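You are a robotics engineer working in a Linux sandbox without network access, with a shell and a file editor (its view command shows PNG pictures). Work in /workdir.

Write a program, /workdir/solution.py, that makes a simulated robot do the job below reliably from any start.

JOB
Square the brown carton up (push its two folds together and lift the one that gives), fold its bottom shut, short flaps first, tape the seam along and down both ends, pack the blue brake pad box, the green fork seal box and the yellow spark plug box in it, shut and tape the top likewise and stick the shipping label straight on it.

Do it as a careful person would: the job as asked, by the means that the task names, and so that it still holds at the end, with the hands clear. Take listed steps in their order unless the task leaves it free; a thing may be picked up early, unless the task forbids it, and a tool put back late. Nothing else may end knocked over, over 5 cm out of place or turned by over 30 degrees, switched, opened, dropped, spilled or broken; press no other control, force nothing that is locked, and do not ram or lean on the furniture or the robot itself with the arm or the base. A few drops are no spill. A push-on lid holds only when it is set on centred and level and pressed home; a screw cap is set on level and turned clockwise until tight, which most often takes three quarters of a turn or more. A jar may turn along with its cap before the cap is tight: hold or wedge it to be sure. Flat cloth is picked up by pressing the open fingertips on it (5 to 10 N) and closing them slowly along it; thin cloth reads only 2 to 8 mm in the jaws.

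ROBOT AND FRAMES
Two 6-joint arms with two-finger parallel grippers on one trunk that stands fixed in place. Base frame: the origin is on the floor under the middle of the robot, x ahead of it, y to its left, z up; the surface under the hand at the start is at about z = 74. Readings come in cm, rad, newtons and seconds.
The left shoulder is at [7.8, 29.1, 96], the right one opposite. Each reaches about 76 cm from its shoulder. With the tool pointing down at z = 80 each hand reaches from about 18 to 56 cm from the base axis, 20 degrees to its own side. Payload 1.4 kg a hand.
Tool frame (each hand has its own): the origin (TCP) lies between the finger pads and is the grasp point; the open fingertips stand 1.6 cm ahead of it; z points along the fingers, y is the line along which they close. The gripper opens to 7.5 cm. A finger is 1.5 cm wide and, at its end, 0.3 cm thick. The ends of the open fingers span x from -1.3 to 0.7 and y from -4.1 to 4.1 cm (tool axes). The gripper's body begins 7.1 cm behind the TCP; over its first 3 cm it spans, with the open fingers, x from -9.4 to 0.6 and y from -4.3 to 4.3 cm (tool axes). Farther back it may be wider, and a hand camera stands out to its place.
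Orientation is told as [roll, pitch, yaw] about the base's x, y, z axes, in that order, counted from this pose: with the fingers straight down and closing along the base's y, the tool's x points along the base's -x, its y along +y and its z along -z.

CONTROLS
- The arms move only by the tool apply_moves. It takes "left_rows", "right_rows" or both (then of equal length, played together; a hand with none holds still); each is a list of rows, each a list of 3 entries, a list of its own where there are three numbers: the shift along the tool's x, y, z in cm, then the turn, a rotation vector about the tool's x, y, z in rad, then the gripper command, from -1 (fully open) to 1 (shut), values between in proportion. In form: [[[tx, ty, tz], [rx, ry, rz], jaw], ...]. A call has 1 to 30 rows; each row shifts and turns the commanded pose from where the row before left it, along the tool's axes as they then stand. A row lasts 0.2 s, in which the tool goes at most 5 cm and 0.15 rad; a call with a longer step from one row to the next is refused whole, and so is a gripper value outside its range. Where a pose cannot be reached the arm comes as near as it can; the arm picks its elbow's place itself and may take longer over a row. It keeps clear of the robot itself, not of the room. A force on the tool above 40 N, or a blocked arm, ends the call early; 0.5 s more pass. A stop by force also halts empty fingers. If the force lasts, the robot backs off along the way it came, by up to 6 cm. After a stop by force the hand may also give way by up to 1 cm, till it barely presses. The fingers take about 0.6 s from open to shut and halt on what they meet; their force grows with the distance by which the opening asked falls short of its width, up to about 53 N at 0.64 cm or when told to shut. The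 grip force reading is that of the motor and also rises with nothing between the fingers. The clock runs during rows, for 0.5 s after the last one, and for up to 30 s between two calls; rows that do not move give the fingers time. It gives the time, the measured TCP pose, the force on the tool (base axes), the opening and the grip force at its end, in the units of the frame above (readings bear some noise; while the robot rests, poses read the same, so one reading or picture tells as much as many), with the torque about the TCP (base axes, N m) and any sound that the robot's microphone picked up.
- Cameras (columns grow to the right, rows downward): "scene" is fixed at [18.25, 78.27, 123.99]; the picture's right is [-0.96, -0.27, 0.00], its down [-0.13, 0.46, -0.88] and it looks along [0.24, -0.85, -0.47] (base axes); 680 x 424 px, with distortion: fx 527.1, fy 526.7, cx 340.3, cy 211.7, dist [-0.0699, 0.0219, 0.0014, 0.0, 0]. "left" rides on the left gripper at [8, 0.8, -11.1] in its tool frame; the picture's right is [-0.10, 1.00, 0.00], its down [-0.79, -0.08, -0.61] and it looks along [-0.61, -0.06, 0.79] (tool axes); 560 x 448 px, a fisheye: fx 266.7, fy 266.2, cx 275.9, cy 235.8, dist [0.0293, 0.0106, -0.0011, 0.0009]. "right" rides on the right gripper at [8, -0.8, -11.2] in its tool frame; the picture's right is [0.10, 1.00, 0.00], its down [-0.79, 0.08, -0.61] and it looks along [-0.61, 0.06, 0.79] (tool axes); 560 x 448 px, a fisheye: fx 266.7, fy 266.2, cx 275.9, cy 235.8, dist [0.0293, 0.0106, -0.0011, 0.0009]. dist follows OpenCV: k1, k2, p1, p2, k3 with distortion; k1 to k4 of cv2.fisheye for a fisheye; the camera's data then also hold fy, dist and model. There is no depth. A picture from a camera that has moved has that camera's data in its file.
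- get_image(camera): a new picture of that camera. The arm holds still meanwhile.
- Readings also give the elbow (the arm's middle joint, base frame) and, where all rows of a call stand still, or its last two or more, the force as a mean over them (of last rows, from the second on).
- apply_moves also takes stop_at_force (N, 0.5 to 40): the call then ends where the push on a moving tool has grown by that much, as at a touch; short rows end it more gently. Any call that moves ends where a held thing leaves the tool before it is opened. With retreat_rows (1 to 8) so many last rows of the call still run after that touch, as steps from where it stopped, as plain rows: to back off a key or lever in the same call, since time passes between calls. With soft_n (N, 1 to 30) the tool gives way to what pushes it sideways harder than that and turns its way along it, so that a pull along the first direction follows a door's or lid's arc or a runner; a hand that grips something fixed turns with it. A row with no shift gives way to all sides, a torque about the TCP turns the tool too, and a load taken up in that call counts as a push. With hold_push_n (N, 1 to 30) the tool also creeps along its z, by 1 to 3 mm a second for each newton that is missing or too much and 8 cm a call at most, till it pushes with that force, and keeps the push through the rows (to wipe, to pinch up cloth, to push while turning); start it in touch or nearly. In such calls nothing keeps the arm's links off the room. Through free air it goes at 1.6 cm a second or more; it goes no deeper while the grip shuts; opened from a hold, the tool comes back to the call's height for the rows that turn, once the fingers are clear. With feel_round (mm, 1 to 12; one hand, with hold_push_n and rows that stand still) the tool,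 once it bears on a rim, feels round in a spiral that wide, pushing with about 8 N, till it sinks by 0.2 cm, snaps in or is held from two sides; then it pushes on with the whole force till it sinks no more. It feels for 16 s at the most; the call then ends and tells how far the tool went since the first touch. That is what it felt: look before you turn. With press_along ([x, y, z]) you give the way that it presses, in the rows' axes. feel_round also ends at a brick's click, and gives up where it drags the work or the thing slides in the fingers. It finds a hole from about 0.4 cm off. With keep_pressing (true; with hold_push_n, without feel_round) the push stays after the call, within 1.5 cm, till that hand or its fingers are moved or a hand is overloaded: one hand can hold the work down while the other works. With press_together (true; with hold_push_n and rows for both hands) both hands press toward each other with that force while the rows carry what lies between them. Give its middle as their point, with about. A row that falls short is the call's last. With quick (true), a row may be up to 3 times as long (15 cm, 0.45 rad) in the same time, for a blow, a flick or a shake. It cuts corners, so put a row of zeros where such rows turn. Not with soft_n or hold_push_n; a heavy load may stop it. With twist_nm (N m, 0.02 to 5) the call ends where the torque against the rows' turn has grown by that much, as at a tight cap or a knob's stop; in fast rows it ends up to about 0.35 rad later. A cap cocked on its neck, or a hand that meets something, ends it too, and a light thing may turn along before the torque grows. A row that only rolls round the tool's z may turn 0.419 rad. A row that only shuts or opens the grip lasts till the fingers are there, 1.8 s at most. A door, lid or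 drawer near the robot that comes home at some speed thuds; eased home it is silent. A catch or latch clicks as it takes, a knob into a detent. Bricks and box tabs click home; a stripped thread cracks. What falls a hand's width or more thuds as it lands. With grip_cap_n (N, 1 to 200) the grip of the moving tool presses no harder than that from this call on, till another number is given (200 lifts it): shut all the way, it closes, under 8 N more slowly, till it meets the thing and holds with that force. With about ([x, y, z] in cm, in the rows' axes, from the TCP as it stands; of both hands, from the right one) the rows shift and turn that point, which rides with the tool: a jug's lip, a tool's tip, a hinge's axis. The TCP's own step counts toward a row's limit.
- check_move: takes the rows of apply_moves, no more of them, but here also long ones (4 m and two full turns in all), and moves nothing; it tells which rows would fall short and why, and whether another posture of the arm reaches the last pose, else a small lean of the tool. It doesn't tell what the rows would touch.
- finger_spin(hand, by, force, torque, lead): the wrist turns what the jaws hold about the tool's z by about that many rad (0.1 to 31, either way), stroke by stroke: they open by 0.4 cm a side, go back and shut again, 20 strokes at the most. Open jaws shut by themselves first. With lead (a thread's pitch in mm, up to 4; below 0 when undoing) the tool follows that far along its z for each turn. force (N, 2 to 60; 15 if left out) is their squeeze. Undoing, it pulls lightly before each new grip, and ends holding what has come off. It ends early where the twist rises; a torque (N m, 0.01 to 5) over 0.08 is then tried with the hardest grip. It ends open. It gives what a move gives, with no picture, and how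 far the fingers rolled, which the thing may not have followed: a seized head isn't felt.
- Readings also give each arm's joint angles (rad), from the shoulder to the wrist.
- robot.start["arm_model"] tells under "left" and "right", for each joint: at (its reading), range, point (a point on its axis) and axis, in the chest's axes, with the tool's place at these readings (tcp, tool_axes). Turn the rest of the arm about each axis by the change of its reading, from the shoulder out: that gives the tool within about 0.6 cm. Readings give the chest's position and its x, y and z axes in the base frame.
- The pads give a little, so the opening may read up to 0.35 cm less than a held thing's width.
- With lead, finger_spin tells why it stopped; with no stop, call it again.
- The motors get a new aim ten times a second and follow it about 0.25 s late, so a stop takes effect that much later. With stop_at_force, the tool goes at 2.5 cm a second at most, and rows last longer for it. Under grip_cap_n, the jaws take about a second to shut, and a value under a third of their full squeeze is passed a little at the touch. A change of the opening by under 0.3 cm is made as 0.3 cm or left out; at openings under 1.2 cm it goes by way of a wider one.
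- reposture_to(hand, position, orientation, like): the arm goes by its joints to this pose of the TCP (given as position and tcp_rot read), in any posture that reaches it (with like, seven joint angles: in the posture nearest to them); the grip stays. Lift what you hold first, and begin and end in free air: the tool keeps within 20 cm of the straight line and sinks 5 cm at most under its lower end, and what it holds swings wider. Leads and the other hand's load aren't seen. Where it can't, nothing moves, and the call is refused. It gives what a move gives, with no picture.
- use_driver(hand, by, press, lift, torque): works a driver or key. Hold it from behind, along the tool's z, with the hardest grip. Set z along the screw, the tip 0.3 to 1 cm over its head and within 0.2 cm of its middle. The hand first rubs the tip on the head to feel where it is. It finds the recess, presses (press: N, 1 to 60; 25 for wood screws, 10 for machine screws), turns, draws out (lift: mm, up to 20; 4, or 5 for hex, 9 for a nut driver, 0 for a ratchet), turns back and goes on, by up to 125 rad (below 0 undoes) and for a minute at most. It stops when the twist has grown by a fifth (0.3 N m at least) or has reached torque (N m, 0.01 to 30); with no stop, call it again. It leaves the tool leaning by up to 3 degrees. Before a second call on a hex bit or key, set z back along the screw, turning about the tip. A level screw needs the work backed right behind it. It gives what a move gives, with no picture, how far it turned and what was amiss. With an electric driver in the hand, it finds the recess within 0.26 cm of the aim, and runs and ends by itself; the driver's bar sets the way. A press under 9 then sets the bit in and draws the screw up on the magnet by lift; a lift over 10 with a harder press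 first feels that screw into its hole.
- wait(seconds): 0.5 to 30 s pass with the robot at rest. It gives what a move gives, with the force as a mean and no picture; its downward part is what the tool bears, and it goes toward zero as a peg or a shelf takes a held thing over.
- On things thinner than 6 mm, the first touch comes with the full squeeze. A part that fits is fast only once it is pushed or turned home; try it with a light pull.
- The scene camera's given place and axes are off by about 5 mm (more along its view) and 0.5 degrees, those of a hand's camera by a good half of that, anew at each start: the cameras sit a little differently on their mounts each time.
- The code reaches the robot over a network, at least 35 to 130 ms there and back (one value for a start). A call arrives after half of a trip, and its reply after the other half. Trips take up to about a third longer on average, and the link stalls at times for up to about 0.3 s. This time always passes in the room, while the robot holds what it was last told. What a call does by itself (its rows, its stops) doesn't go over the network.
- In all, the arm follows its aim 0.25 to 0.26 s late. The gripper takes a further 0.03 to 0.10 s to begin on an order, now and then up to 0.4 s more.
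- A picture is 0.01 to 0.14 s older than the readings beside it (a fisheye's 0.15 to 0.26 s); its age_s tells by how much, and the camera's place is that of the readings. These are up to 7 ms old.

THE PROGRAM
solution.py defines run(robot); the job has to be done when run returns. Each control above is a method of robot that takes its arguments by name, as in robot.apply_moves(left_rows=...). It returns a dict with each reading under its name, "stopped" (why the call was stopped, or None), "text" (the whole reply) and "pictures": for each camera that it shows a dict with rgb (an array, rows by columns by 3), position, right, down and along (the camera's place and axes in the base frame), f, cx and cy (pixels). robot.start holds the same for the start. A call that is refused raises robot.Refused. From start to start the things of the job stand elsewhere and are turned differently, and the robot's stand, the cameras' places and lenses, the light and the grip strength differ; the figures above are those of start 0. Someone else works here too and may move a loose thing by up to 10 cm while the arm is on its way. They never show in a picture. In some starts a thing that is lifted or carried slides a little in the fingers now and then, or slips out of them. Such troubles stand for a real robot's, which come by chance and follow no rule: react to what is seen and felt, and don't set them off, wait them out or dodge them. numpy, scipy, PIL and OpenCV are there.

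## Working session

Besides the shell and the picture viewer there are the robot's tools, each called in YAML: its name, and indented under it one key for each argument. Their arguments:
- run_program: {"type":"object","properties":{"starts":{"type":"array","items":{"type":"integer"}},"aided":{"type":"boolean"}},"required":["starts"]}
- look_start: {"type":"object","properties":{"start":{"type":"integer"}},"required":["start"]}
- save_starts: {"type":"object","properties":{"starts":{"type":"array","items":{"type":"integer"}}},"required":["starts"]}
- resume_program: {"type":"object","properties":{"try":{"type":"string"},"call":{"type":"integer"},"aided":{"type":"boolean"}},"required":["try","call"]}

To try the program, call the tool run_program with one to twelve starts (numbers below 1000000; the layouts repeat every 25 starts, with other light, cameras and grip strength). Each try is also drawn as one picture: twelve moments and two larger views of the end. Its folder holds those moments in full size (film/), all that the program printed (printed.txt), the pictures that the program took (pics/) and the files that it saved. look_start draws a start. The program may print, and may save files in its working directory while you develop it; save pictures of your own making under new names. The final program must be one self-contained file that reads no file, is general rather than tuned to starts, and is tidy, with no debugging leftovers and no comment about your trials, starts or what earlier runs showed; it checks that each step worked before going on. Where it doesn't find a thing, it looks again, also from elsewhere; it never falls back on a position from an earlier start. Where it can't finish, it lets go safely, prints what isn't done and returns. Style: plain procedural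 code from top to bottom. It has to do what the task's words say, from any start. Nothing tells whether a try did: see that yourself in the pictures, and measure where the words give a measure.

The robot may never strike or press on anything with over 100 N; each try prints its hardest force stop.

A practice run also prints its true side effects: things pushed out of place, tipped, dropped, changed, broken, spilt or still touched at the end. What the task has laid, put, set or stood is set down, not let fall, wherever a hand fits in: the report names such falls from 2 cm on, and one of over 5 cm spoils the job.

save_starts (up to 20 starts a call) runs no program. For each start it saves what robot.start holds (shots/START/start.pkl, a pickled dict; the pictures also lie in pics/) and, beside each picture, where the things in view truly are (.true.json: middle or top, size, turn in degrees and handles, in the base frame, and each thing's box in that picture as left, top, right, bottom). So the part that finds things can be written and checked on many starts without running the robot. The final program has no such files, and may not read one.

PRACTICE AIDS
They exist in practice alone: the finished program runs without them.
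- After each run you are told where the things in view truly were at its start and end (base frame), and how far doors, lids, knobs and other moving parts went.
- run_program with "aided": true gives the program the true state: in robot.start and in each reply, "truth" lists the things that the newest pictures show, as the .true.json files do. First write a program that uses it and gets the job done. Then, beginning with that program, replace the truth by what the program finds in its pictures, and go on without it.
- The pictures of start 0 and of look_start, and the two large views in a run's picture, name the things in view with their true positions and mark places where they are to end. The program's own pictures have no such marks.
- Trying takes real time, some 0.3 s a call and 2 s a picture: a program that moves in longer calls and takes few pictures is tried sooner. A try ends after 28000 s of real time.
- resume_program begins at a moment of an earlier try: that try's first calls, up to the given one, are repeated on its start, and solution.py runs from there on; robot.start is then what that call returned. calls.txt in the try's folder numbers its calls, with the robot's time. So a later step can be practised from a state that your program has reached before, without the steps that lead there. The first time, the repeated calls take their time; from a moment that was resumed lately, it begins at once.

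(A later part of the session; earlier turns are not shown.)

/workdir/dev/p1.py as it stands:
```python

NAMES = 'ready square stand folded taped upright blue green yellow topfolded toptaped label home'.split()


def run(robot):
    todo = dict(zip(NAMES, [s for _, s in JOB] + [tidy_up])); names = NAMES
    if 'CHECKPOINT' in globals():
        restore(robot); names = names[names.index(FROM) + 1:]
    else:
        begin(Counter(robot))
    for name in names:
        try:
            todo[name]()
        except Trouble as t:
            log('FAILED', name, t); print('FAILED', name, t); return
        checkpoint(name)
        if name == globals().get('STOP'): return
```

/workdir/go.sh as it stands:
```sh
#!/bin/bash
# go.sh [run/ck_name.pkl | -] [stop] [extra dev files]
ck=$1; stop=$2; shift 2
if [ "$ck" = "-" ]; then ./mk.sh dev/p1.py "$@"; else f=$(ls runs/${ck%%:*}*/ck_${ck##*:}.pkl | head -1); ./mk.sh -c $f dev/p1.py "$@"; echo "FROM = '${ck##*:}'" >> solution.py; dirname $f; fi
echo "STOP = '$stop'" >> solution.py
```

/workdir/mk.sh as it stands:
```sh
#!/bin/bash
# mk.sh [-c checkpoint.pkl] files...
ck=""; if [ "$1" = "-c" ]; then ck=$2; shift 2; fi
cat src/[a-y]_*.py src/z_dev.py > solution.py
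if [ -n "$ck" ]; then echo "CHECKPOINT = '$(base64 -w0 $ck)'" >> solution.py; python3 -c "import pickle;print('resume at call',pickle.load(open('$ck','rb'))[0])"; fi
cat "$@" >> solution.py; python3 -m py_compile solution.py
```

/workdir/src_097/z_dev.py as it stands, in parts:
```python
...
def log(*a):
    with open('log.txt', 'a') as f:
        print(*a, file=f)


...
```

```bash
cd /workdir && ./go.sh - upright; cat > st.sh <<'E'
#!/bin/bash
# st.sh RUN : stages and troubles of each try
for d in runs/$1_*; do echo -n "${d#*_start}: "; grep "TROUBLE\|FAILED\|checkpoint" $d/log.txt | sed 's/checkpoint //; s/ call [0-9]*//; s/TROUBLE /!/; s/; the commanded.*//; s/a move was stopped in //' | cut -c1-75 | tr '\n' ';'; echo; done
E
chmod +x st.sh
```

```text
(no output)
```

run_program:
  starts: [204,206,217,205,210,213]
  aided: true

```text
start 204: the program ran to its end; ended at 1071 s after 615 calls; force stops 0; side effects: none; picture: runs/098_start204/film.png
truly, at the start (base frame, cm): brown carton middle [53.0, -22.0, 74.2], turned -90.0 degrees; blue brake pad box middle [54.3, 11.0, 75.8], turned -93.0 degrees; brown carton inside top [48.5, -22.0, 81.8], turned -90.0 degrees; green fork seal box middle [39.4, 12.0, 75.7], turned -94.0 degrees; yellow spark plug box middle [46.8, 11.0, 75.7], turned -91.0 degrees; shipping label middle [64.4, -3.4, 81.5], turned -88.0 degrees; brown carton left bottom flap middle [44.5, -18.5, 74.8], turned to 0.0 degrees (shut 90.0, open 0.0); brown carton front bottom flap middle [44.1, -22.0, 74.2], turned to 0.0 degrees (shut 90.0, open 0.0); brown carton back bottom flap middle [44.1, -37.0, 75.1], turned to 0.0 degrees (shut 90.0, open 0.0); brown carton left wall middle [53.0, -18.5, 74.8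], turned to 2.0 degrees (shut 90.0, open 0.0); brown carton right bottom flap middle [44.5, -40.5, 74.4], turned to -0.0 degrees (shut 90.0, open 0.0); brown carton back wall middle [53.0, -37.0, 75.1], turned to 178.0 degrees (shut 90.0, open 0.0); brown carton right wall middle [53.0, -40.5, 74.4], turned to 2.0 degrees (shut 90.0, open 0.0); brown carton left top flap middle [61.5, -18.5, 74.8], turned to 0.0 degrees (shut 90.0, open 0.0); brown carton front top flap middle [61.9, -22.0, 74.2], turned to 0.0 degrees (shut 90.0, open 0.0); brown carton back top flap middle [61.9, -37.0, 75.1], turned to 0.0 degrees (shut 90.0, open 0.0)
truly, at the end (base frame, cm): brown carton middle [52.7, -38.0, 86.6], turned -41.0 degrees; brown carton inside top [57.8, -32.3, 91.1], turned -41.0 degrees; green fork seal box middle [39.4, 12.0, 75.7], turned -94.0 degrees; yellow spark plug box middle [46.8, 11.0, 75.7], turned -91.0 degrees; shipping label middle [64.4, -3.4, 81.5], turned -88.0 degrees; brown carton left bottom flap middle [49.8, -25.3, 95.1], turned to 1.1 degrees (shut 90.0, open 0.0); brown carton right bottom flap middle [65.5, -38.9, 94.8], turned to 24.7 degrees (shut 90.0, open 0.0); brown carton right wall middle [66.6, -40.0, 86.6], turned to 85.5 degrees (shut 90.0, open 0.0); brown carton front bottom flap middle [52.7, -38.1, 95.5], turned to -1.3 degrees (shut 90.0, open 0.0); brown carton left wall middle [49.8, -25.3, 86.6], turned to 85.5 degrees (shut 90.0, open 0.0); brown carton right top flap middle [66.6, -40.0, 78.2], turned to 0.3 degrees (shut 90.0, open 0.0); red tape gun middle [42.1, -68.0, 76.9], turned 18.0 degrees; brown carton back bottom flap middle [63.7, -27.2, 95.5], turned to -1.1 degrees (shut 90.0, open 0.0); brown carton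 front top flap middle [52.8, -38.0, 77.8], turned to 1.5 degrees (shut 90.0, open 0.0); brown carton left top flap middle [49.8, -25.3, 78.2], turned to 0.6 degrees (shut 90.0, open 0.0); brown carton back wall middle [63.7, -27.2, 86.6], turned to 94.5 degrees (shut 90.0, open 0.0)
truly, parts that move: brown carton left bottom flap turns from 90 (shut) to 0 (open) degrees: 0 at the start, 0 to 2 on the way, 1.1 at the end; brown carton front bottom flap turns from 90 (shut) to 0 (open) degrees: 0 at the start, -10.4 to 3.2 on the way, -1.3 at the end; brown carton back bottom flap turns from 90 (shut) to 0 (open) degrees: 0 at the start, -11.2 to 0 on the way, -1.1 at the end; brown carton left wall turns from 90 (shut) to 0 (open) degrees: 2 at the start, 2 to 135 on the way, 85.5 at the end; brown carton right bottom flap turns from 90 (shut) to 0 (open) degrees: -0 at the start, -0 to 37.3 on the way, 24.7 at the end; brown carton back wall turns from 90 (shut) to 0 (open) degrees: 178 at the start, 45 to 178 on the way, 94.5 at the end; brown carton right wall turns from 90 (shut) to 0 (open) degrees: 2 at the start, 2 to 135 on the way, 85.5 at the end; brown carton left top flap turns from 90 (shut) to 0 (open) degrees: 0 at the start, 0 to 1.6 on the way, 0.6 at the end
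FAILED folded the right hand finds no free way

start 206: the program ran to its end; ended at 243 s after 150 calls; force stops 0; side effects: none; picture: runs/098_start206/film.png
truly, at the start (base frame, cm): brown carton middle [53.0, -27.0, 74.2], turned -90.0 degrees; blue brake pad box middle [49.1, 8.9, 75.8], turned -16.0 degrees; brown carton inside top [48.5, -27.0, 81.8], turned -90.0 degrees; green fork seal box middle [44.8, -5.4, 75.7], turned -17.0 degrees; yellow spark plug box middle [47.4, 1.6, 75.7], turned -14.0 degrees; shipping label middle [63.3, -4.3, 81.5], turned -91.0 degrees; brown carton left bottom flap middle [44.5, -23.5, 74.8], turned to 0.0 degrees (shut 90.0, open 0.0); brown carton front bottom flap middle [44.1, -27.0, 74.2], turned to 0.0 degrees (shut 90.0, open 0.0); brown carton back bottom flap middle [44.1, -42.0, 75.1], turned to 0.0 degrees (shut 90.0, open 0.0); brown carton left wall middle [53.0, -23.5, 74.8], turned to 2.0 degrees (shut 90.0, open 0.0); brown carton right bottom flap middle [44.5, -45.5, 74.4], turned to -0.0 degrees (shut 90.0, open 0.0); brown carton back wall middle [53.0, -42.0, 75.1], turned to 178.0 degrees (shut 90.0, open 0.0); brown carton right wall middle [53.0, -45.5, 74.4], turned to 2.0 degrees (shut 90.0, open 0.0); brown carton left top flap middle [61.5, -23.5, 74.8], turned to 0.0 degrees (shut 90.0, open 0.0); brown carton front top flap middle [61.9, -27.0, 74.2], turned to 0.0 degrees (shut 90.0, open 0.0); brown carton back top flap middle [61.9, -42.0, 75.1], turned to 0.0 degrees (shut 90.0, open 0.0)
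truly, at the end (base frame, cm): brown carton middle [51.6, -30.7, 74.2], turned -79.0 degrees; blue brake pad box middle [49.1, 8.9, 75.8], turned -16.0 degrees; brown carton inside top [47.2, -31.6, 81.8], turned -79.0 degrees; green fork seal box middle [44.8, -5.4, 75.7], turned -17.0 degrees; yellow spark plug box middle [47.4, 1.6, 75.7], turned -14.0 degrees; shipping label middle [63.3, -4.3, 81.5], turned -91.0 degrees; brown carton left bottom flap middle [42.6, -28.9, 74.8], turned to 0.0 degrees (shut 90.0, open 0.0); brown carton front bottom flap middle [42.9, -32.4, 74.2], turned to 0.0 degrees (shut 90.0, open 0.0); brown carton back bottom flap middle [45.6, -47.1, 75.1], turned to -0.0 degrees (shut 90.0, open 0.0); brown carton left wall middle [51.0, -27.3, 74.8], turned to 2.0 degrees (shut 90.0, open 0.0); brown carton right bottom flap middle [46.7, -50.5, 74.4], turned to 0.1 degrees (shut 90.0, open 0.0); brown carton back wall middle [54.4, -45.5, 75.1], turned to 178.0 degrees (shut 90.0, open 0.0); brown carton right wall middle [55.0, -48.9, 74.4], turned to 2.0 degrees (shut 90.0, open 0.0); brown carton left top flap middle [59.3, -25.7, 74.8], turned to 0.0 degrees (shut 90.0, open 0.0); brown carton front top flap middle [60.3, -29.1, 74.2], turned to 0.1 degrees (shut 90.0, open 0.0); orange spares tray middle [47.0, 1.7, 74.7], turned -106.0 degrees
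truly, parts that move: brown carton left bottom flap turns from 90 (shut) to 0 (open) degrees: 0 at the start, 0 to 0 on the way, 0 at the end; brown carton front bottom flap turns from 90 (shut) to 0 (open) degrees: 0 at the start, 0 to 0 on the way, 0 at the end; brown carton back bottom flap turns from 90 (shut) to 0 (open) degrees: 0 at the start, 0 to 0 on the way, -0 at the end; brown carton left wall turns from 90 (shut) to 0 (open) degrees: 2 at the start, 2 to 2 on the way, 2 at the end; brown carton right bottom flap turns from 90 (shut) to 0 (open) degrees: -0 at the start, -0 to 0.1 on the way, 0.1 at the end; brown carton back wall turns from 90 (shut) to 0 (open) degrees: 178 at the start, 178 to 178 on the way, 178 at the end; brown carton right wall turns from 90 (shut) to 0 (open) degrees: 2 at the start, 2 to 2 on the way, 2 at the end; brown carton left top flap turns from 90 (shut) to 0 (open) degrees: 0 at the start, 0 to 0 on the way, 0 at the end
FAILED square there is no room to lift the right fold

start 217: the program ran to its end; ended at 255 s after 155 calls; force stops 0; side effects: none; picture: runs/098_start217/film.png
truly, at the start (base frame, cm): brown carton middle [48.0, -27.0, 74.2], turned -90.0 degrees; blue brake pad box middle [50.1, 11.2, 75.8], turned -90.0 degrees; brown carton inside top [43.5, -27.0, 81.8], turned -90.0 degrees; green fork seal box middle [35.2, 11.5, 75.7], turned -91.0 degrees; yellow spark plug box middle [42.6, 10.8, 75.7], turned -89.0 degrees; shipping label middle [57.9, -7.0, 81.5], turned -89.0 degrees; orange spares tray middle [42.6, 11.2, 74.7], turned -180.0 degrees; brown carton left bottom flap middle [39.5, -23.5, 74.8], turned to 0.0 degrees (shut 90.0, open 0.0); brown carton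 front bottom flap middle [39.1, -27.0, 74.2], turned to 0.0 degrees (shut 90.0, open 0.0); brown carton left wall middle [48.0, -23.5, 74.8], turned to 2.0 degrees (shut 90.0, open 0.0); brown carton back bottom flap middle [39.1, -42.0, 75.1], turned to 0.0 degrees (shut 90.0, open 0.0); brown carton right bottom flap middle [39.5, -45.5, 74.4], turned to -0.0 degrees (shut 90.0, open 0.0); brown carton back wall middle [48.0, -42.0, 75.1], turned to 178.0 degrees (shut 90.0, open 0.0); brown carton left top flap middle [56.5, -23.5, 74.8], turned to 0.0 degrees (shut 90.0, open 0.0); label feeder middle [60.4, -7.0, 77.7], turned -89.0 degrees; brown carton front top flap middle [56.9, -27.0, 74.2], turned to 0.0 degrees (shut 90.0, open 0.0)
truly, at the end (base frame, cm): brown carton middle [47.3, -30.3, 74.2], turned -82.0 degrees; blue brake pad box middle [50.1, 11.2, 75.8], turned -90.0 degrees; brown carton inside top [42.9, -30.9, 81.8], turned -82.0 degrees; green fork seal box middle [35.2, 11.5, 75.7], turned -91.0 degrees; yellow spark plug box middle [42.6, 10.8, 75.7], turned -89.0 degrees; shipping label middle [57.9, -7.0, 81.5], turned -89.0 degrees; brown carton left bottom flap middle [38.4, -28.0, 74.8], turned to 0.0 degrees (shut 90.0, open 0.0); brown carton front bottom flap middle [38.5, -31.5, 74.2], turned to 0.0 degrees (shut 90.0, open 0.0); brown carton left wall middle [46.8, -26.8, 74.8], turned to 2.0 degrees (shut 90.0, open 0.0); brown carton back bottom flap middle [40.6, -46.3, 75.1], turned to 0.3 degrees (shut 90.0, open 0.0); brown carton left top flap middle [55.2, -25.6, 74.8], turned to 0.0 degrees (shut 90.0, open 0.0); brown carton right bottom flap middle [41.4, -49.8, 74.4], turned to 0.1 degrees (shut 90.0, open 0.0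); brown carton back wall middle [49.4, -45.1, 75.1], turned to 178.0 degrees (shut 90.0, open 0.0); brown carton front top flap middle [56.1, -29.1, 74.2], turned to -0.0 degrees (shut 90.0, open 0.0); label feeder middle [60.5, -7.0, 77.7], turned -89.0 degrees; brown carton right wall middle [49.8, -48.6, 74.4], turned to 2.0 degrees (shut 90.0, open 0.0)
truly, parts that move: brown carton left bottom flap turns from 90 (shut) to 0 (open) degrees: 0 at the start, 0 to 0 on the way, 0 at the end; brown carton front bottom flap turns from 90 (shut) to 0 (open) degrees: 0 at the start, 0 to 0 on the way, 0 at the end; brown carton left wall turns from 90 (shut) to 0 (open) degrees: 2 at the start, 2 to 2 on the way, 2 at the end; brown carton back bottom flap turns from 90 (shut) to 0 (open) degrees: 0 at the start, 0 to 0.3 on the way, 0.3 at the end; brown carton right bottom flap turns from 90 (shut) to 0 (open) degrees: -0 at the start, -0 to 0.1 on the way, 0.1 at the end; brown carton back wall turns from 90 (shut) to 0 (open) degrees: 178 at the start, 178 to 178 on the way, 178 at the end; brown carton left top flap turns from 90 (shut) to 0 (open) degrees: 0 at the start, 0 to 0 on the way, 0 at the end; brown carton front top flap turns from 90 (shut) to 0 (open) degrees: 0 at the start, 0 to 0 on the way, -0 at the end
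FAILED square there is no room to lift the right fold

start 205: the program ran to its end; ended at 1285 s after 724 calls; force stops 0; side effects: none; picture: runs/098_start205/film.png
truly, at the start (base frame, cm): brown carton middle [43.0, -22.0, 74.2], turned -90.0 degrees; blue brake pad box middle [38.1, 10.8, 75.8], turned -5.0 degrees; brown carton inside top [38.5, -22.0, 81.8], turned -90.0 degrees; green fork seal box middle [36.4, -4.0, 75.7], turned -6.0 degrees; yellow spark plug box middle [37.8, 3.3, 75.7], turned -4.0 degrees; shipping label middle [54.1, -2.1, 81.5], turned -100.0 degrees; brown carton front bottom flap middle [34.1, -22.0, 74.2], turned to 0.0 degrees (shut 90.0, open 0.0); brown carton left bottom flap middle [34.5, -18.5, 74.8], turned to 0.0 degrees (shut 90.0, open 0.0); brown carton back bottom flap middle [34.1, -37.0, 75.1], turned to 0.0 degrees (shut 90.0, open 0.0); brown carton left wall middle [43.0, -18.5, 74.8], turned to 2.0 degrees (shut 90.0, open 0.0); brown carton right bottom flap middle [34.5, -40.5, 74.4], turned to -0.0 degrees (shut 90.0, open 0.0); brown carton back wall middle [43.0, -37.0, 75.1], turned to 178.0 degrees (shut 90.0, open 0.0); orange spares tray middle [37.4, 3.3, 74.7], turned -95.0 degrees; brown carton left top flap middle [51.5, -18.5, 74.8], turned to 0.0 degrees (shut 90.0, open 0.0); brown carton front top flap middle [51.9, -22.0, 74.2], turned to 0.0 degrees (shut 90.0, open 0.0); brown carton back top flap middle [51.9, -37.0, 75.1], turned to 0.0 degrees (shut 90.0, open 0.0)
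truly, at the end (base frame, cm): brown carton middle [51.8, -23.2, 79.2], turned -89.0 degrees; blue brake pad box middle [38.1, 10.8, 75.8], turned -5.0 degrees; green fork seal box middle [34.4, -1.7, 75.7], turned -5.0 degrees; yellow spark plug box middle [37.8, 3.3, 75.7], turned -4.0 degrees; shipping label middle [54.1, -2.1, 81.5], turned -100.0 degrees; brown carton left top flap middle [43.9, -12.1, 87.7], turned to -0.3 degrees (shut 90.0, open 0.0); brown carton back top flap middle [36.5, -23.5, 88.1], turned to 0.6 degrees (shut 90.0, open 0.0); brown carton right top flap middle [44.4, -34.5, 87.7], turned to -0.0 degrees (shut 90.0, open 0.0); brown carton left wall middle [43.9, -12.2, 79.2], turned to 90.1 degrees (shut 90.0, open 0.0); brown carton back wall middle [36.4, -23.5, 79.2], turned to 89.9 degrees (shut 90.0, open 0.0); brown carton front top flap middle [51.8, -23.2, 88.1], turned to 0.3 degrees (shut 90.0, open 0.0); brown carton right wall middle [44.3, -34.5, 79.2], turned to 90.1 degrees (shut 90.0, open 0.0); brown carton left bottom flap middle [43.9, -16.0, 74.7], turned to 91.7 degrees (shut 90.0, open 0.0); orange spares tray middle [37.4, 3.4, 74.7], turned -95.0 degrees; brown carton back bottom flap middle [40.2, -23.4, 74.2], turned to 90.4 degrees (shut 90.0, open 0.0); label feeder middle [56.6, -2.5, 77.7], turned -100.0 degrees
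truly, parts that move: brown carton front bottom flap turns from 90 (shut) to 0 (open) degrees: 0 at the start, -7.3 to 90.6 on the way, 90.4 at the end; brown carton left bottom flap turns from 90 (shut) to 0 (open) degrees: 0 at the start, -0.4 to 155 on the way, 91.7 at the end; brown carton back bottom flap turns from 90 (shut) to 0 (open) degrees: 0 at the start, -1.8 to 90.6 on the way, 90.4 at the end; brown carton left wall turns from 90 (shut) to 0 (open) degrees: 2 at the start, 2 to 135 on the way, 90.1 at the end; brown carton right bottom flap turns from 90 (shut) to 0 (open) degrees: -0 at the start, -0.1 to 155.6 on the way, 91.7 at the end; brown carton back wall turns from 90 (shut) to 0 (open) degrees: 178 at the start, 45 to 178 on the way, 89.9 at the end; brown carton left top flap turns from 90 (shut) to 0 (open) degrees: 0 at the start, -1.7 to 1 on the way, -0.3 at the end; brown carton front top flap turns from 90 (shut) to 0 (open) degrees: 0 at the start, -1.3 to 3.2 on the way, 0.3 at the end

start 210: the program ran to its end; ended at 800 s after 473 calls; force stops 1, the hardest at 40 N; side effects: none; picture: runs/098_start210/film.png
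truly, at the start (base frame, cm): brown carton middle [47.6, -22.4, 74.2], turned -90.0 degrees; blue brake pad box middle [40.3, 12.7, 75.8], turned 3.0 degrees; brown carton inside top [43.1, -22.4, 81.8], turned -90.0 degrees; green fork seal box middle [40.8, -2.2, 75.7], turned 2.0 degrees; yellow spark plug box middle [41.1, 5.3, 75.7], turned 4.0 degrees; shipping label middle [58.3, 1.6, 81.5], turned -75.0 degrees; brown carton front bottom flap middle [38.7, -22.4, 74.2], turned to 0.0 degrees (shut 90.0, open 0.0); brown carton left bottom flap middle [39.0, -18.9, 74.8], turned to 0.0 degrees (shut 90.0, open 0.0); brown carton back bottom flap middle [38.7, -37.4, 75.1], turned to 0.0 degrees (shut 90.0, open 0.0); brown carton left wall middle [47.5, -18.9, 74.8], turned to 2.0 degrees (shut 90.0, open 0.0); brown carton back wall middle [47.6, -37.4, 75.1], turned to 178.0 degrees (shut 90.0, open 0.0); brown carton left top flap middle [56.0, -18.9, 74.8], turned to 0.0 degrees (shut 90.0, open 0.0); brown carton front top flap middle [56.4, -22.4, 74.2], turned to 0.0 degrees (shut 90.0, open 0.0); brown carton back top flap middle [56.5, -37.4, 75.1], turned to 0.0 degrees (shut 90.0, open 0.0); orange spares tray middle [40.7, 5.2, 74.7], turned -87.0 degrees; red tape gun middle [53.4, -54.6, 76.9], turned -3.0 degrees
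truly, at the end (base frame, cm): brown carton middle [38.4, -23.8, 86.6], turned -52.0 degrees; blue brake pad box middle [40.3, 12.7, 75.8], turned 3.0 degrees; brown carton inside top [44.5, -19.1, 91.1], turned -52.0 degrees; green fork seal box middle [40.6, -1.0, 75.7], turned -3.0 degrees; yellow spark plug box middle [41.1, 5.3, 75.7], turned 4.0 degrees; shipping label middle [58.3, 1.6, 81.5], turned -75.0 degrees; brown carton left bottom flap middle [38.7, -12.1, 95.1], turned to 0.4 degrees (shut 90.0, open 0.0); brown carton front bottom flap middle [38.4, -23.8, 95.5], turned to -0.1 degrees (shut 90.0, open 0.0); brown carton left wall middle [38.7, -12.0, 86.6], turned to 73.8 degrees (shut 90.0, open 0.0); brown carton back bottom flap middle [52.6, -18.0, 95.5], turned to 0.0 degrees (shut 90.0, open 0.0); brown carton right bottom flap middle [52.3, -29.7, 95.1], turned to 1.5 degrees (shut 90.0, open 0.0); brown carton left top flap middle [38.7, -12.1, 78.2], turned to 1.2 degrees (shut 90.0, open 0.0); brown carton back wall middle [52.6, -18.0, 86.6], turned to 106.2 degrees (shut 90.0, open 0.0); brown carton front top flap middle [38.4, -23.8, 77.8], turned to 0.1 degrees (shut 90.0, open 0.0); brown carton right wall middle [52.3, -29.8, 86.6], turned to 73.8 degrees (shut 90.0, open 0.0); orange spares tray middle [40.7, 5.2, 74.7], turned -87.0 degrees
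truly, parts that move: brown carton front bottom flap turns from 90 (shut) to 0 (open) degrees: 0 at the start, -5.9 to 1.1 on the way, -0.1 at the end; brown carton left bottom flap turns from 90 (shut) to 0 (open) degrees: 0 at the start, 0 to 0.4 on the way, 0.4 at the end; brown carton back bottom flap turns from 90 (shut) to 0 (open) degrees: 0 at the start, 0 to 0 on the way, 0 at the end; brown carton left wall turns from 90 (shut) to 0 (open) degrees: 2 at the start, 2 to 135 on the way, 73.8 at the end; brown carton back wall turns from 90 (shut) to 0 (open) degrees: 178 at the start, 45 to 178 on the way, 106.2 at the end; brown carton left top flap turns from 90 (shut) to 0 (open) degrees: 0 at the start, -0.1 to 2.2 on the way, 1.2 at the end; brown carton front top flap turns from 90 (shut) to 0 (open) degrees: 0 at the start, -1 to 2.1 on the way, 0.1 at the end; brown carton back top flap turns from 90 (shut) to 0 (open) degrees: 0 at the start, -0.6 to 2.3 on the way, 1.1 at the end
FAILED folded there is no room to pinch a flap

start 213: the program ran to its end; ended at 701 s after 411 calls; force stops 0; side effects: none; picture: runs/098_start213/film.png
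truly, at the start (base frame, cm): brown carton middle [48.0, -17.0, 74.2], turned -90.0 degrees; blue brake pad box middle [43.3, 20.0, 75.8], turned -3.0 degrees; brown carton inside top [43.5, -17.0, 81.8], turned -90.0 degrees; green fork seal box middle [42.2, 5.1, 75.7], turned -4.0 degrees; yellow spark plug box middle [43.3, 12.5, 75.7], turned -2.0 degrees; shipping label middle [58.4, 10.0, 81.5], turned -92.0 degrees; brown carton left bottom flap middle [39.5, -13.5, 74.8], turned to 0.0 degrees (shut 90.0, open 0.0); brown carton front bottom flap middle [39.1, -17.0, 74.2], turned to 0.0 degrees (shut 90.0, open 0.0); brown carton left wall middle [48.0, -13.5, 74.8], turned to 2.0 degrees (shut 90.0, open 0.0); brown carton back bottom flap middle [39.1, -32.0, 75.1], turned to 0.0 degrees (shut 90.0, open 0.0); brown carton right bottom flap middle [39.5, -35.5, 74.4], turned to -0.0 degrees (shut 90.0, open 0.0); brown carton left top flap middle [56.5, -13.5, 74.8], turned to 0.0 degrees (shut 90.0, open 0.0); brown carton back wall middle [48.0, -32.0, 75.1], turned to 178.0 degrees (shut 90.0, open 0.0); brown carton front top flap middle [56.9, -17.0, 74.2], turned to 0.0 degrees (shut 90.0, open 0.0); orange spares tray middle [42.9, 12.5, 74.7], turned -93.0 degrees; brown carton right wall middle [48.0, -35.5, 74.4], turned to 2.0 degrees (shut 90.0, open 0.0)
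truly, at the end (base frame, cm): brown carton middle [33.6, -1.8, 86.6], turned -7.0 degrees; brown carton inside top [32.6, -9.4, 82.2], turned -7.0 degrees; green fork seal box middle [42.2, 5.1, 75.7], turned -4.0 degrees; shipping label middle [58.4, 10.0, 81.5], turned -92.0 degrees; brown carton front top flap middle [33.6, -1.7, 95.5], turned to -1.4 degrees (shut 90.0, open 0.0); brown carton left top flap middle [23.9, -8.0, 95.1], turned to -1.5 degrees (shut 90.0, open 0.0); brown carton back top flap middle [36.5, -16.8, 95.5], turned to 1.2 degrees (shut 90.0, open 0.0); brown carton right top flap middle [46.1, -10.7, 95.1], turned to 1.1 degrees (shut 90.0, open 0.0); brown carton left wall middle [24.0, -8.0, 86.6], turned to 71.0 degrees (shut 90.0, open 0.0); brown carton back wall middle [36.5, -16.9, 86.6], turned to 109.0 degrees (shut 90.0, open 0.0); brown carton right wall middle [46.1, -10.7, 86.6], turned to 71.0 degrees (shut 90.0, open 0.0); brown carton left bottom flap middle [24.0, -8.0, 78.2], turned to 0.7 degrees (shut 90.0, open 0.0); brown carton front bottom flap middle [33.6, -1.9, 77.8], turned to 1.0 degrees (shut 90.0, open 0.0); brown carton back bottom flap middle [36.5, -16.8, 77.8], turned to 1.1 degrees (shut 90.0, open 0.0); brown carton right bottom flap middle [46.2, -10.7, 78.2], turned to -0.5 degrees (shut 90.0, open 0.0); orange spares tray middle [42.9, 12.5, 74.7], turned -93.0 degrees
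truly, parts that move: brown carton left bottom flap turns from 90 (shut) to 0 (open) degrees: 0 at the start, 0 to 1.5 on the way, 0.7 at the end; brown carton front bottom flap turns from 90 (shut) to 0 (open) degrees: 0 at the start, -2.1 to 3.5 on the way, 1 at the end; brown carton left wall turns from 90 (shut) to 0 (open) degrees: 2 at the start, 2 to 135 on the way, 71 at the end; brown carton back bottom flap turns from 90 (shut) to 0 (open) degrees: 0 at the start, -1 to 4 on the way, 1.1 at the end; brown carton right bottom flap turns from 90 (shut) to 0 (open) degrees: -0 at the start, -0.5 to -0 on the way, -0.5 at the end; brown carton left top flap turns from 90 (shut) to 0 (open) degrees: 0 at the start, -14.1 to 0 on the way, -1.5 at the end; brown carton back wall turns from 90 (shut) to 0 (open) degrees: 178 at the start, 45 to 178 on the way, 109 at the end; brown carton front top flap turns from 90 (shut) to 0 (open) degrees: 0 at the start, -6.3 to 0.7 on the way, -1.4 at the end
FAILED folded the carton was not found
```

```bash
cd /workdir && ./st.sh 098 && wc -l src/*.py && cat lg.sh st.sh go.sh
```

```text
204: ready;!the fingers do not get astride the carton's fold;square;stand;!a short flap does not give;!a short flap does not give;!a short flap does not give;!a short flap does not give;!an arm fell short of its way;!the right hand finds no free way;!the right hand finds no free way;FAILED folded the right hand finds no free way;
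205: ready;!the fingers do not get astride the carton's fold;square;stand;!a short flap does not give;!a short flap does not give;!a long flap has sprung back;folded;taped;upright;
206: ready;!a finger slipped off the carton's fold;!there is no room to lift the right fold;!there is no room to lift the right fold;!there is no room to lift the right fold;FAILED square there is no room to lift the right fold;
210: ready;!row 4 (left hand): the force on the tool passed its limit at 40 N (the rea;square;stand;!the carton has moved;!there is no room to pinch a flap;!there is no room to pinch a flap;!there is no room to pinch a flap;FAILED folded there is no room to pinch a flap;
213: ready;!the fingers do not get astride the carton's fold;square;!the carton was not found;stand;!row 3 (left hand): the arm was blocked (hand on something outside);!the carton was not found;!the carton was not found;!the carton was not found;FAILED folded the carton was not found;
217: ready;!a finger slipped off the carton's fold;!there is no room to lift the right fold;!there is no room to lift the right fold;!there is no room to lift the right fold;FAILED square there is no room to lift the right fold;
   130 src/a_geom.py
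   323 src/b_arm.py
   214 src/c_plan.py
   273 src/c_see.py
    92 src/d_cal.py
   177 src/d_find.py
   249 src/e_carton.py
   177 src/f_flaps.py
   242 src/g_tape.py
   185 src/h_pack.py
   110 src/i_label.py
    67 src/y_run.py
    95 src/z_dev.py
  2334 total
#!/bin/bash
# lg.sh run [from-pattern] [lines]
f=$(ls -d runs/$1* | head -1)/log.txt
if [ -n "$2" ]; then sed -n "/$2/,\$p" $f; else cat $f; fi | sed 's/  */ /g; s/\[ /[/g; s/ \]/]/g' | cut -c1-${W:-190} | head -${3:-70}
#!/bin/bash
# st.sh RUN : stages and troubles of each try
for d in runs/$1_*; do echo -n "${d#*_start}: "; grep "TROUBLE\|FAILED\|checkpoint" $d/log.txt | sed 's/checkpoint //; s/ call [0-9]*//; s/TROUBLE /!/; s/; the commanded.*//; s/a move was stopped in //' | cut -c1-75 | tr '\n' ';'; echo; done
#!/bin/bash
# go.sh [run/ck_name.pkl | -] [stop] [extra dev files]
ck=$1; stop=$2; shift 2
if [ "$ck" = "-" ]; then ./mk.sh dev/p1.py "$@"; else f=$(ls runs/${ck%%:*}*/ck_${ck##*:}.pkl | head -1); ./mk.sh -c $f dev/p1.py "$@"; echo "FROM = '${ck##*:}'" >> solution.py; dirname $f; fi
echo "STOP = '$stop'" >> solution.py
```

```bash
cd /workdir && cat src/e_carton.py
```

```text
# ---------------------------------------------------------------- squaring the carton and turning it over

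FAR, LEFT, NEAR, RIGHT = range(4)
STAND = (np.zeros(3), np.column_stack([EZ, EY, -EX]))
TOP = 5.3
STRAIGHT, SHUT = (0, 0, 0, 0), (90, 90, 90, 90)


def world(goal):
    """A pose given from the carton's middle, with z up and y toward its left end, in the robot's frame."""
    G = rot(EZ, heading(S.place[1][:, 1]) - 90)
    return S.place[0] + G @ goal[0], G @ goal[1]


def way(*direction):
    return world((np.zeros(3), np.eye(3)))[1] @ vec(*direction)


def square_up():
    """Push the two folds together, lift the right one as it gives, and bend the walls on past square so that they stay so."""
    survey(squares=range(2, 136, 12))
    if 74 < S.shape[0] < 106:
        return
    start = max(2.0, S.shape[0])
    lean = lambda: WIDE * vec(0, -cos(S.shape[0]), sin(S.shape[0]))
    base = lambda: (S.place[0] - S.place[1] @ lean() / 2 - BOARD * EZ, S.place[1])
    on = lambda point, R, tip: at(within(base(), *point), base()[1] @ R, tip)
    fixed = surroundings("carton", "table")

    near = np.interp(norm(within(base(), 0, -26, 0)[:2] - (6, -30)), (45, 50), (2.5, 4))

    def left_pose(x, y=11.2, up=0.0):
        R = tool(0, x[0], 0, -x[1])
        low = (TIP + (0.8, 0.3, 0), TIP + (-0.8, 0.3, 0), TIP + (0.8, -0.3, 0))
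        return on((-near, y, up - min((R @ (p - low[2]))[2] for p in low)), R, low[2])

    def right_pose(x, angle, out=0.0, up=0.0):
        return on((-near, -11.1 - out - WIDE * cos(angle), 0.45 + up + WIDE * sin(angle)), tool(0, x[0], 0, 30), vec(0.6, 0.95, 1.6))

    def nest_pose(x, angle, r=15.2, slid=0.0):
        Q = rot(EX, min(x[1], 90 - angle / 2))
        ridge = vec(2 - near, -11 - slid - r * cos(angle), 0.5 + r * sin(angle))
        return on(ridge - Q @ EZ * (0.1 + 1.5 / math.tan(rad(angle / 2))), Q @ tool(0, x[0]), vec(0.6, 0, 1.6))

    slid_to = lambda slid, angle: lying(*within(base(), 0, -slid, 0)[:2], heading(base()[1][:, 0]), angle)
    room = lambda slid: clearance(filled([corners(b) for b in panels(slid_to(slid, 135), 135)[3:6]], 1.5), fixed).min()
    slid = next((d for d in range(12) if room(d) > 1.8), 12)
    free = lambda hand, gap, *goals: (ease(hand, goal, fixed, gap, touching=True) for goal in goals)
    xl = decide("hold the left fold", lambda x: free("left", 0, left_pose(x, 12), left_pose(x, 12, 5)), (15, 30), (15, 5))
    xs = decide("slide the carton", lambda x: free("left", 0, left_pose(x, 11 - slid, 1.8), left_pose(x, 11 - slid, 5)), xl, (15, 10))
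    xr = decide("lift the right fold", lambda x: free("right", 1.3, right_pose(x, 2), right_pose(x, 2, 1, 3), right_pose(x, 62)), (8,), (10,))
    nest = functools.partial(nest_pose, decide("bend the walls", lambda x: free("right", 3, nest_pose(x, 68), nest_pose(x, 72, 15.2, slid), nest_pose(x, 80, 19, slid)), (28, 50), (10, 4)))
    make_room("left", left_pose(xl, 12, 5))
    approach("left", left_pose(xl, 12, 4), 0)
    approach("right", right_pose(xr, start, 1, 3), 1.3)
    confirm()
    move(v=1, left=left_pose(xl, 12, 1.5), right=right_pose(xr, start, 1, 1.5))
    settle(*HANDS)
    down = 2.5 * (start < 5)
    pushes = lambda left, right: dict(left=base()[1] @ left, right=base()[1] @ right)
    move(v=0.4, left=left_pose(xl, 12), right=right_pose(xr, start, 0.9), push=pushes((0, 0, -4), (0, 0, -down)))
    move(v=0.3, left=left_pose(xl), right=right_pose(xr, start), push=pushes((0, -5, -4), (0, 5, -down))); th('in')
    if start < 8:
        move(n=4, left=left_pose(xl), right=right_pose(xr, start + 0.8), push=pushes((0, -14, -5), (0, 14, 0.4))); th('F')
        move(n=5, left=left_pose(xl), right=right_pose(xr, 8), push=pushes((0, -20, -5), (0, 20, 0.6))); th('a8')
    before = max(8, start)
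    for angle, force in ((18, 18), (32, 13), (48, 9), (62, 6)):
        if angle > before:
            f = force * unit(vec(0, LONG + WIDE * cos(angle), -WIDE * sin(angle))) - 0.5 * EZ
            play(dict(left=[left_pose(xl)], right=[right_pose(xr, a) for a in np.linspace(before, angle, 7)[1:]]), pushes((0, -f[1], -5), f)); th('a%d' % angle)
            before = angle
            if miss("right") @ base()[1][:, 1] > 3.5 or abs(miss("left")[1]) > 2.5:
                raise Trouble("a finger slipped off the carton's fold")
    move(n=8, right=nest(68), gap=dict(right=3), push=dict(right=base()[1] @ (0, 2, -3))); th('nest')
    if miss("right") @ base()[1][:, 1] < -2.2:
        raise Trouble("the fingers do not get astride the carton's fold")
    move(n=4, left=left_pose(xl, 11.0, 1.8), right=nest(72), push=pushes((0, -2, 0), (0, 0, -4))); th('up')
    if slid:
        shares = np.linspace(0, 1, slid + 3)
        play(dict(left=[left_pose(xl + t * (xs - xl), 11 - t * slid, 1.8) for t in shares], right=[nest(72, slid=t * slid) for t in shares]),
             pushes((0, -4.5, 0), (0, 0.5, -4))); th('slid')

    def sweep(a, b, force):
        f = force * vec(0, cos(b), -sin(b)) + 1.5 * vec(0, sin(b), cos(b))
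        play(dict(right=[nest(t, slid=slid) for t in np.linspace(a, b, int((b - a) / 3) + 2)[1:]]), dict(right=base()[1] @ f)); th('a%d' % b, ['right'])

    sweep(72, 78, 8)
    move(n=3, left=left_pose(xs, 14 - slid, 5), push=dict(left=np.zeros(3)))
    S.room["carton"] = panels(slid_to(slid, 90), 90)
    travel("left", PARK["left"])
    sweep(78, 95, 8)
    sweep(95, 118, 7)
    angle = 118
    while angle < 138 and where("right", vec(0, 0, 1.0))[2] > TABLE + 11.6:
        sweep(angle, angle + 4, 6)
        angle += 4
    rest(8); th('held')
    play(dict(right=[nest(t, 15.2 + 0.06 * (angle - t), slid) for t in np.linspace(angle, 80, 18)]), dict(right=np.zeros(3)))
    move(v=2, right=nest(80, 19, slid)); th('free')
    note_carton(slid_to(slid, 86), (86, STRAIGHT, STRAIGHT))
    survey(squares=range(2, 136, 12))
    if not 74 < S.shape[0] < 106:
        raise Trouble("the carton does not stay square")


def free_place(x, y, yaw, deep):
    """x, y and heading of the carton at a place or to its right, clear of the tray and the feeder."""
    things = S.room["tray"] + S.room["feeder"]
    room = lambda y: clearance(filled([corners((vec(x, y, TABLE), rot(EZ, yaw), vec(11.4, deep / 2, 1)))], 1.5), things).min()
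    return vec(x, next((y - d for d in range(14) if room(y - d) > 2.5), y - 14), yaw)


def stood(spot, tipped=0):
    """The carton's pose at x, y and heading, tipped by an angle about its length, away from the robot."""
    along = S.place[1][:, 1]
    return resting((vec(*spot[:2], 0), rot(EZ, spot[2] - heading(along)) @ rot(along, tipped) @ S.place[1]), S.shape)


def shift_carton(end, force=8.0):
    """Clamp the carton's end walls between the hands and take it to another pose.
    It is clamped over its middle as it is to stand, so that its own weight turns it the same way as the hands do."""
    shape, up = S.shape, end[1].T @ EZ
    blocks = panels((np.zeros(3), np.eye(3)), *shape)
    middle = np.average([c for c, _, _ in blocks], axis=0, weights=[s[0] * s[1] for _, _, s in blocks])
    pivot = np.clip(middle + up * 5, -vec(3.6, 0, 5), vec(3.6, 0, 5)) * (1, 0, 1)
    turns = abs(S.place[1][2] @ up) < 0.7

    n = max(4, steps(S.place, end, 1.2, 4.5))
    share = np.r_[0, np.linspace(0, 1, n + 1), 1]
    rolled = share if abs(up[0]) > 0.7 else np.interp(share, (0, 0.3, 1), (0, 0.65, 1))    # lying down, it swings ahead of the hands
    stages = lambda: [S.place] + [shifted(resting(between(S.place, end, t), shape), EZ) for t in share[1:-1]] + [end]
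    places = stages()
    normal = lambda hand, k: places[k][1][:, 1] * side_of(hand)

    def pose_at(hand, x, k, off=0.0):
        s, out = side_of(hand), normal(hand, k)
        R = tool(heading(s * out) - 90, x[0] + (x[1] - x[0]) * rolled[k], x[2], -s * x[3])
        return fingertips(within(places[k], *pivot) + out * (LONG / 2 + BOARD + off - pivot[2] / math.tan(rad(shape[0])) * s), out, R, OPEN)

    routes, fixed = {}, surroundings("carton")
    for hand in HANDS:
        def judge(x):
            yield (x[0] - x[1]) / 60 if turns else 2 - abs(x[0] - x[1]) / 8
            for k, off in ((-1, 3), (0, 3), (-1, 0), (0, 0), (n // 2, 0), (n // 4, 0), (-n // 4, 0)):
                yield ease(hand, pose_at(hand, x, k, off), fixed + panels(places[k], *shape), OPEN, touching=True)
        routes[hand] = functools.partial(pose_at, hand, decide("clamp the carton", judge, (70, -10, 0, 25) if turns else (35, 35, 0, 25), (15, 20, 15, 10)))
    force = min(norm(bearable(h, routes[h](k), -force * normal(h, k))) for h in HANDS for k in (0, -1))
    squeeze = lambda k, f: {h: -f * normal(h, k) + 0.5 * EZ * (k not in (0, -1)) for h in HANDS}
    make_room("left", routes["left"](0, 3))
    for hand in HANDS:
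        approach(hand, routes[hand](0, 3), OPEN, foremost(normal(hand, 0), routes[hand](0)[1], OPEN))
    confirm()
    places = stages()
    move(v=1, **{h: routes[h](0, 0.6) for h in HANDS})
    settle(*HANDS)
    move(v=0.3, n=4, **{h: routes[h](0) for h in HANDS}, push=squeeze(0, force), lenient=2); th('clamp'); log('force', force)
    play({h: line(routes[h](0), routes[h](1), 2) + [routes[h](k) for k in range(2, n // 2 + 2)] for h in HANDS}, squeeze(n // 2 + 1, force), lenient=2); th('half')
    note_carton(end, shape)
    play({h: [routes[h](k) for k in range(n // 2 + 2, n + 2)] for h in HANDS}, squeeze(-2, force), lenient=2); th('turned')
    move(v=0.3, **{h: routes[h](-1) for h in HANDS}, push=squeeze(-1, force), lenient=2); th('down')
    move(n=4, **{h: routes[h](-1, 0.4) for h in HANDS}, push=squeeze(-1, 0))
    move(v=1, **{h: routes[h](-1, 3) for h in HANDS}); th('free')


def tip_over(wanted):
    """Give the carton a quarter turn, which leaves its x pointing as wanted: up (1), down (-1) or level (0)."""
    if abs(S.place[1][2, 0] - wanted) > 0.5:
        before = S.place
        try:
            survey()
            shift_carton(stood(S.spot["turning"], 90))
            survey()
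        except Trouble:
            let_go()
            if S.place is not before and abs(S.place[1][2, 0] - wanted) < 0.5:
                note_carton(resting((S.place[0], rot(S.place[1][:, 1], -90) @ S.place[1]), S.shape), S.shape)
            raise


def stand_up():
    """Turn the lying carton onto the end that points away from the robot; from then on its x points up."""
    attempt(tip_over, -1)
    note_carton((S.place[0], S.place[1] @ rot(EY, 180)), (180 - S.shape[0], S.shape[2], S.shape[1]))


def on_flap(blocks, flap, x, up=0.0):
    """The pose for pinching an upper flap's edge: the pitch along the flap, and how far along from its middle."""
    c, A, _ = blocks[3 * flap + 2]
    u, along = A.T[:2]
    return c + (FLAP / 2 - 1.5 + up) * u + x[1] * along, np.column_stack([along, np.cross(u, along), u]) @ tool(0, x[0])


def plan_pinch(hand, flap, stages, seed, bounds, beside=None):
    """How a hand can keep pinching a flap while the carton goes through stages, each given by its blocks."""
    fixed = surroundings("carton")

    def judge(x):
        yield min(x[1] - min(bounds), max(bounds) - x[1]) / 2
        for blocks, up in [(stages[0], 4), (stages[-1], 4)] + [(blocks, 0) for blocks in stages]:
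            yield ease(hand, on_flap(blocks, flap, x, up), fixed + blocks[:3 * flap + 2] + blocks[3 * flap + 3:], 3.0, beside and beside(blocks), True)

    return decide("pinch a flap", judge, (seed, np.mean(bounds)), (25, 2))


def pinch_flap(hand, goal):
    move(v=1, **{hand: goal})
    settle(hand)
    if not shut(hand, 25, 0.12, 0.8):
        raise Trouble("a flap is not between the fingers")


def carry_open(end):
    """Pinch the near and the right flap, and by them take the carton to another pose and square it."""
    def stage(t, lift=0.0):
        return panels(shifted(between(S.place, end, t), lift * EZ), S.shape[0] + t * (90 - S.shape[0]), *S.shape[1:])

    stages = [stage(t) for t in (0, 0.5, 1)]
    xl = plan_pinch("left", NEAR, stages, 35, (-9.5, -4))
    xr = plan_pinch("right", RIGHT, stages, 15, (0, 6.5), lambda blocks: figure("left", on_flap(blocks, NEAR, xl), 3.0))
    poses = lambda t, lift=0.0, up=0.0: dict(left=on_flap(stage(t, lift), NEAR, xl, up), right=on_flap(stage(t, lift), RIGHT, xr, up))
    make_room("left", poses(0, up=4)["left"])
    for hand in HANDS:
        approach(hand, poses(0, up=4)[hand], 3.5)
    confirm()
    for hand in HANDS:
        pinch_flap(hand, poses(0)[hand])
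    th('pinch')
    path = [poses(0, 0.6)] + [poses(t, 1.2) for t in np.linspace(0, 1, 2 + steps(S.place, end, 0.8, 2.5))] + [poses(1, 0.7)]
    play({hand: [both[hand] for both in path] for hand in HANDS}); th('over')
    settle(*HANDS); th('set')
    move(v=0.3, **poses(1)); th('down')
    stay(*HANDS, gap=dict(left=3.0, right=3.0))
    move(v=1, **poses(1, up=4)); th('free')
    note_carton(end, (90, *S.shape[1:]))


def to_work(loose=()):
    """Look at the standing carton, and take it to its place for work if it is not there or not square."""
    work = S.spot["work"]
    survey(loose)
    for _ in range(3):
        pinchable = abs(S.shape[2][NEAR]) < 20 and S.shape[2][RIGHT] < 30
        astray = norm(S.place[0][:2] - work[:2]) > 3 or abs(wrap(heading(S.place[1][:, 1]) - work[2])) > 9
        if not (astray or pinchable and floppy(S.shape) and abs(S.shape[0] - 90) > 3):
            return
        (carry_open if pinchable else shift_carton)(stood(work))
        survey(loose)
```

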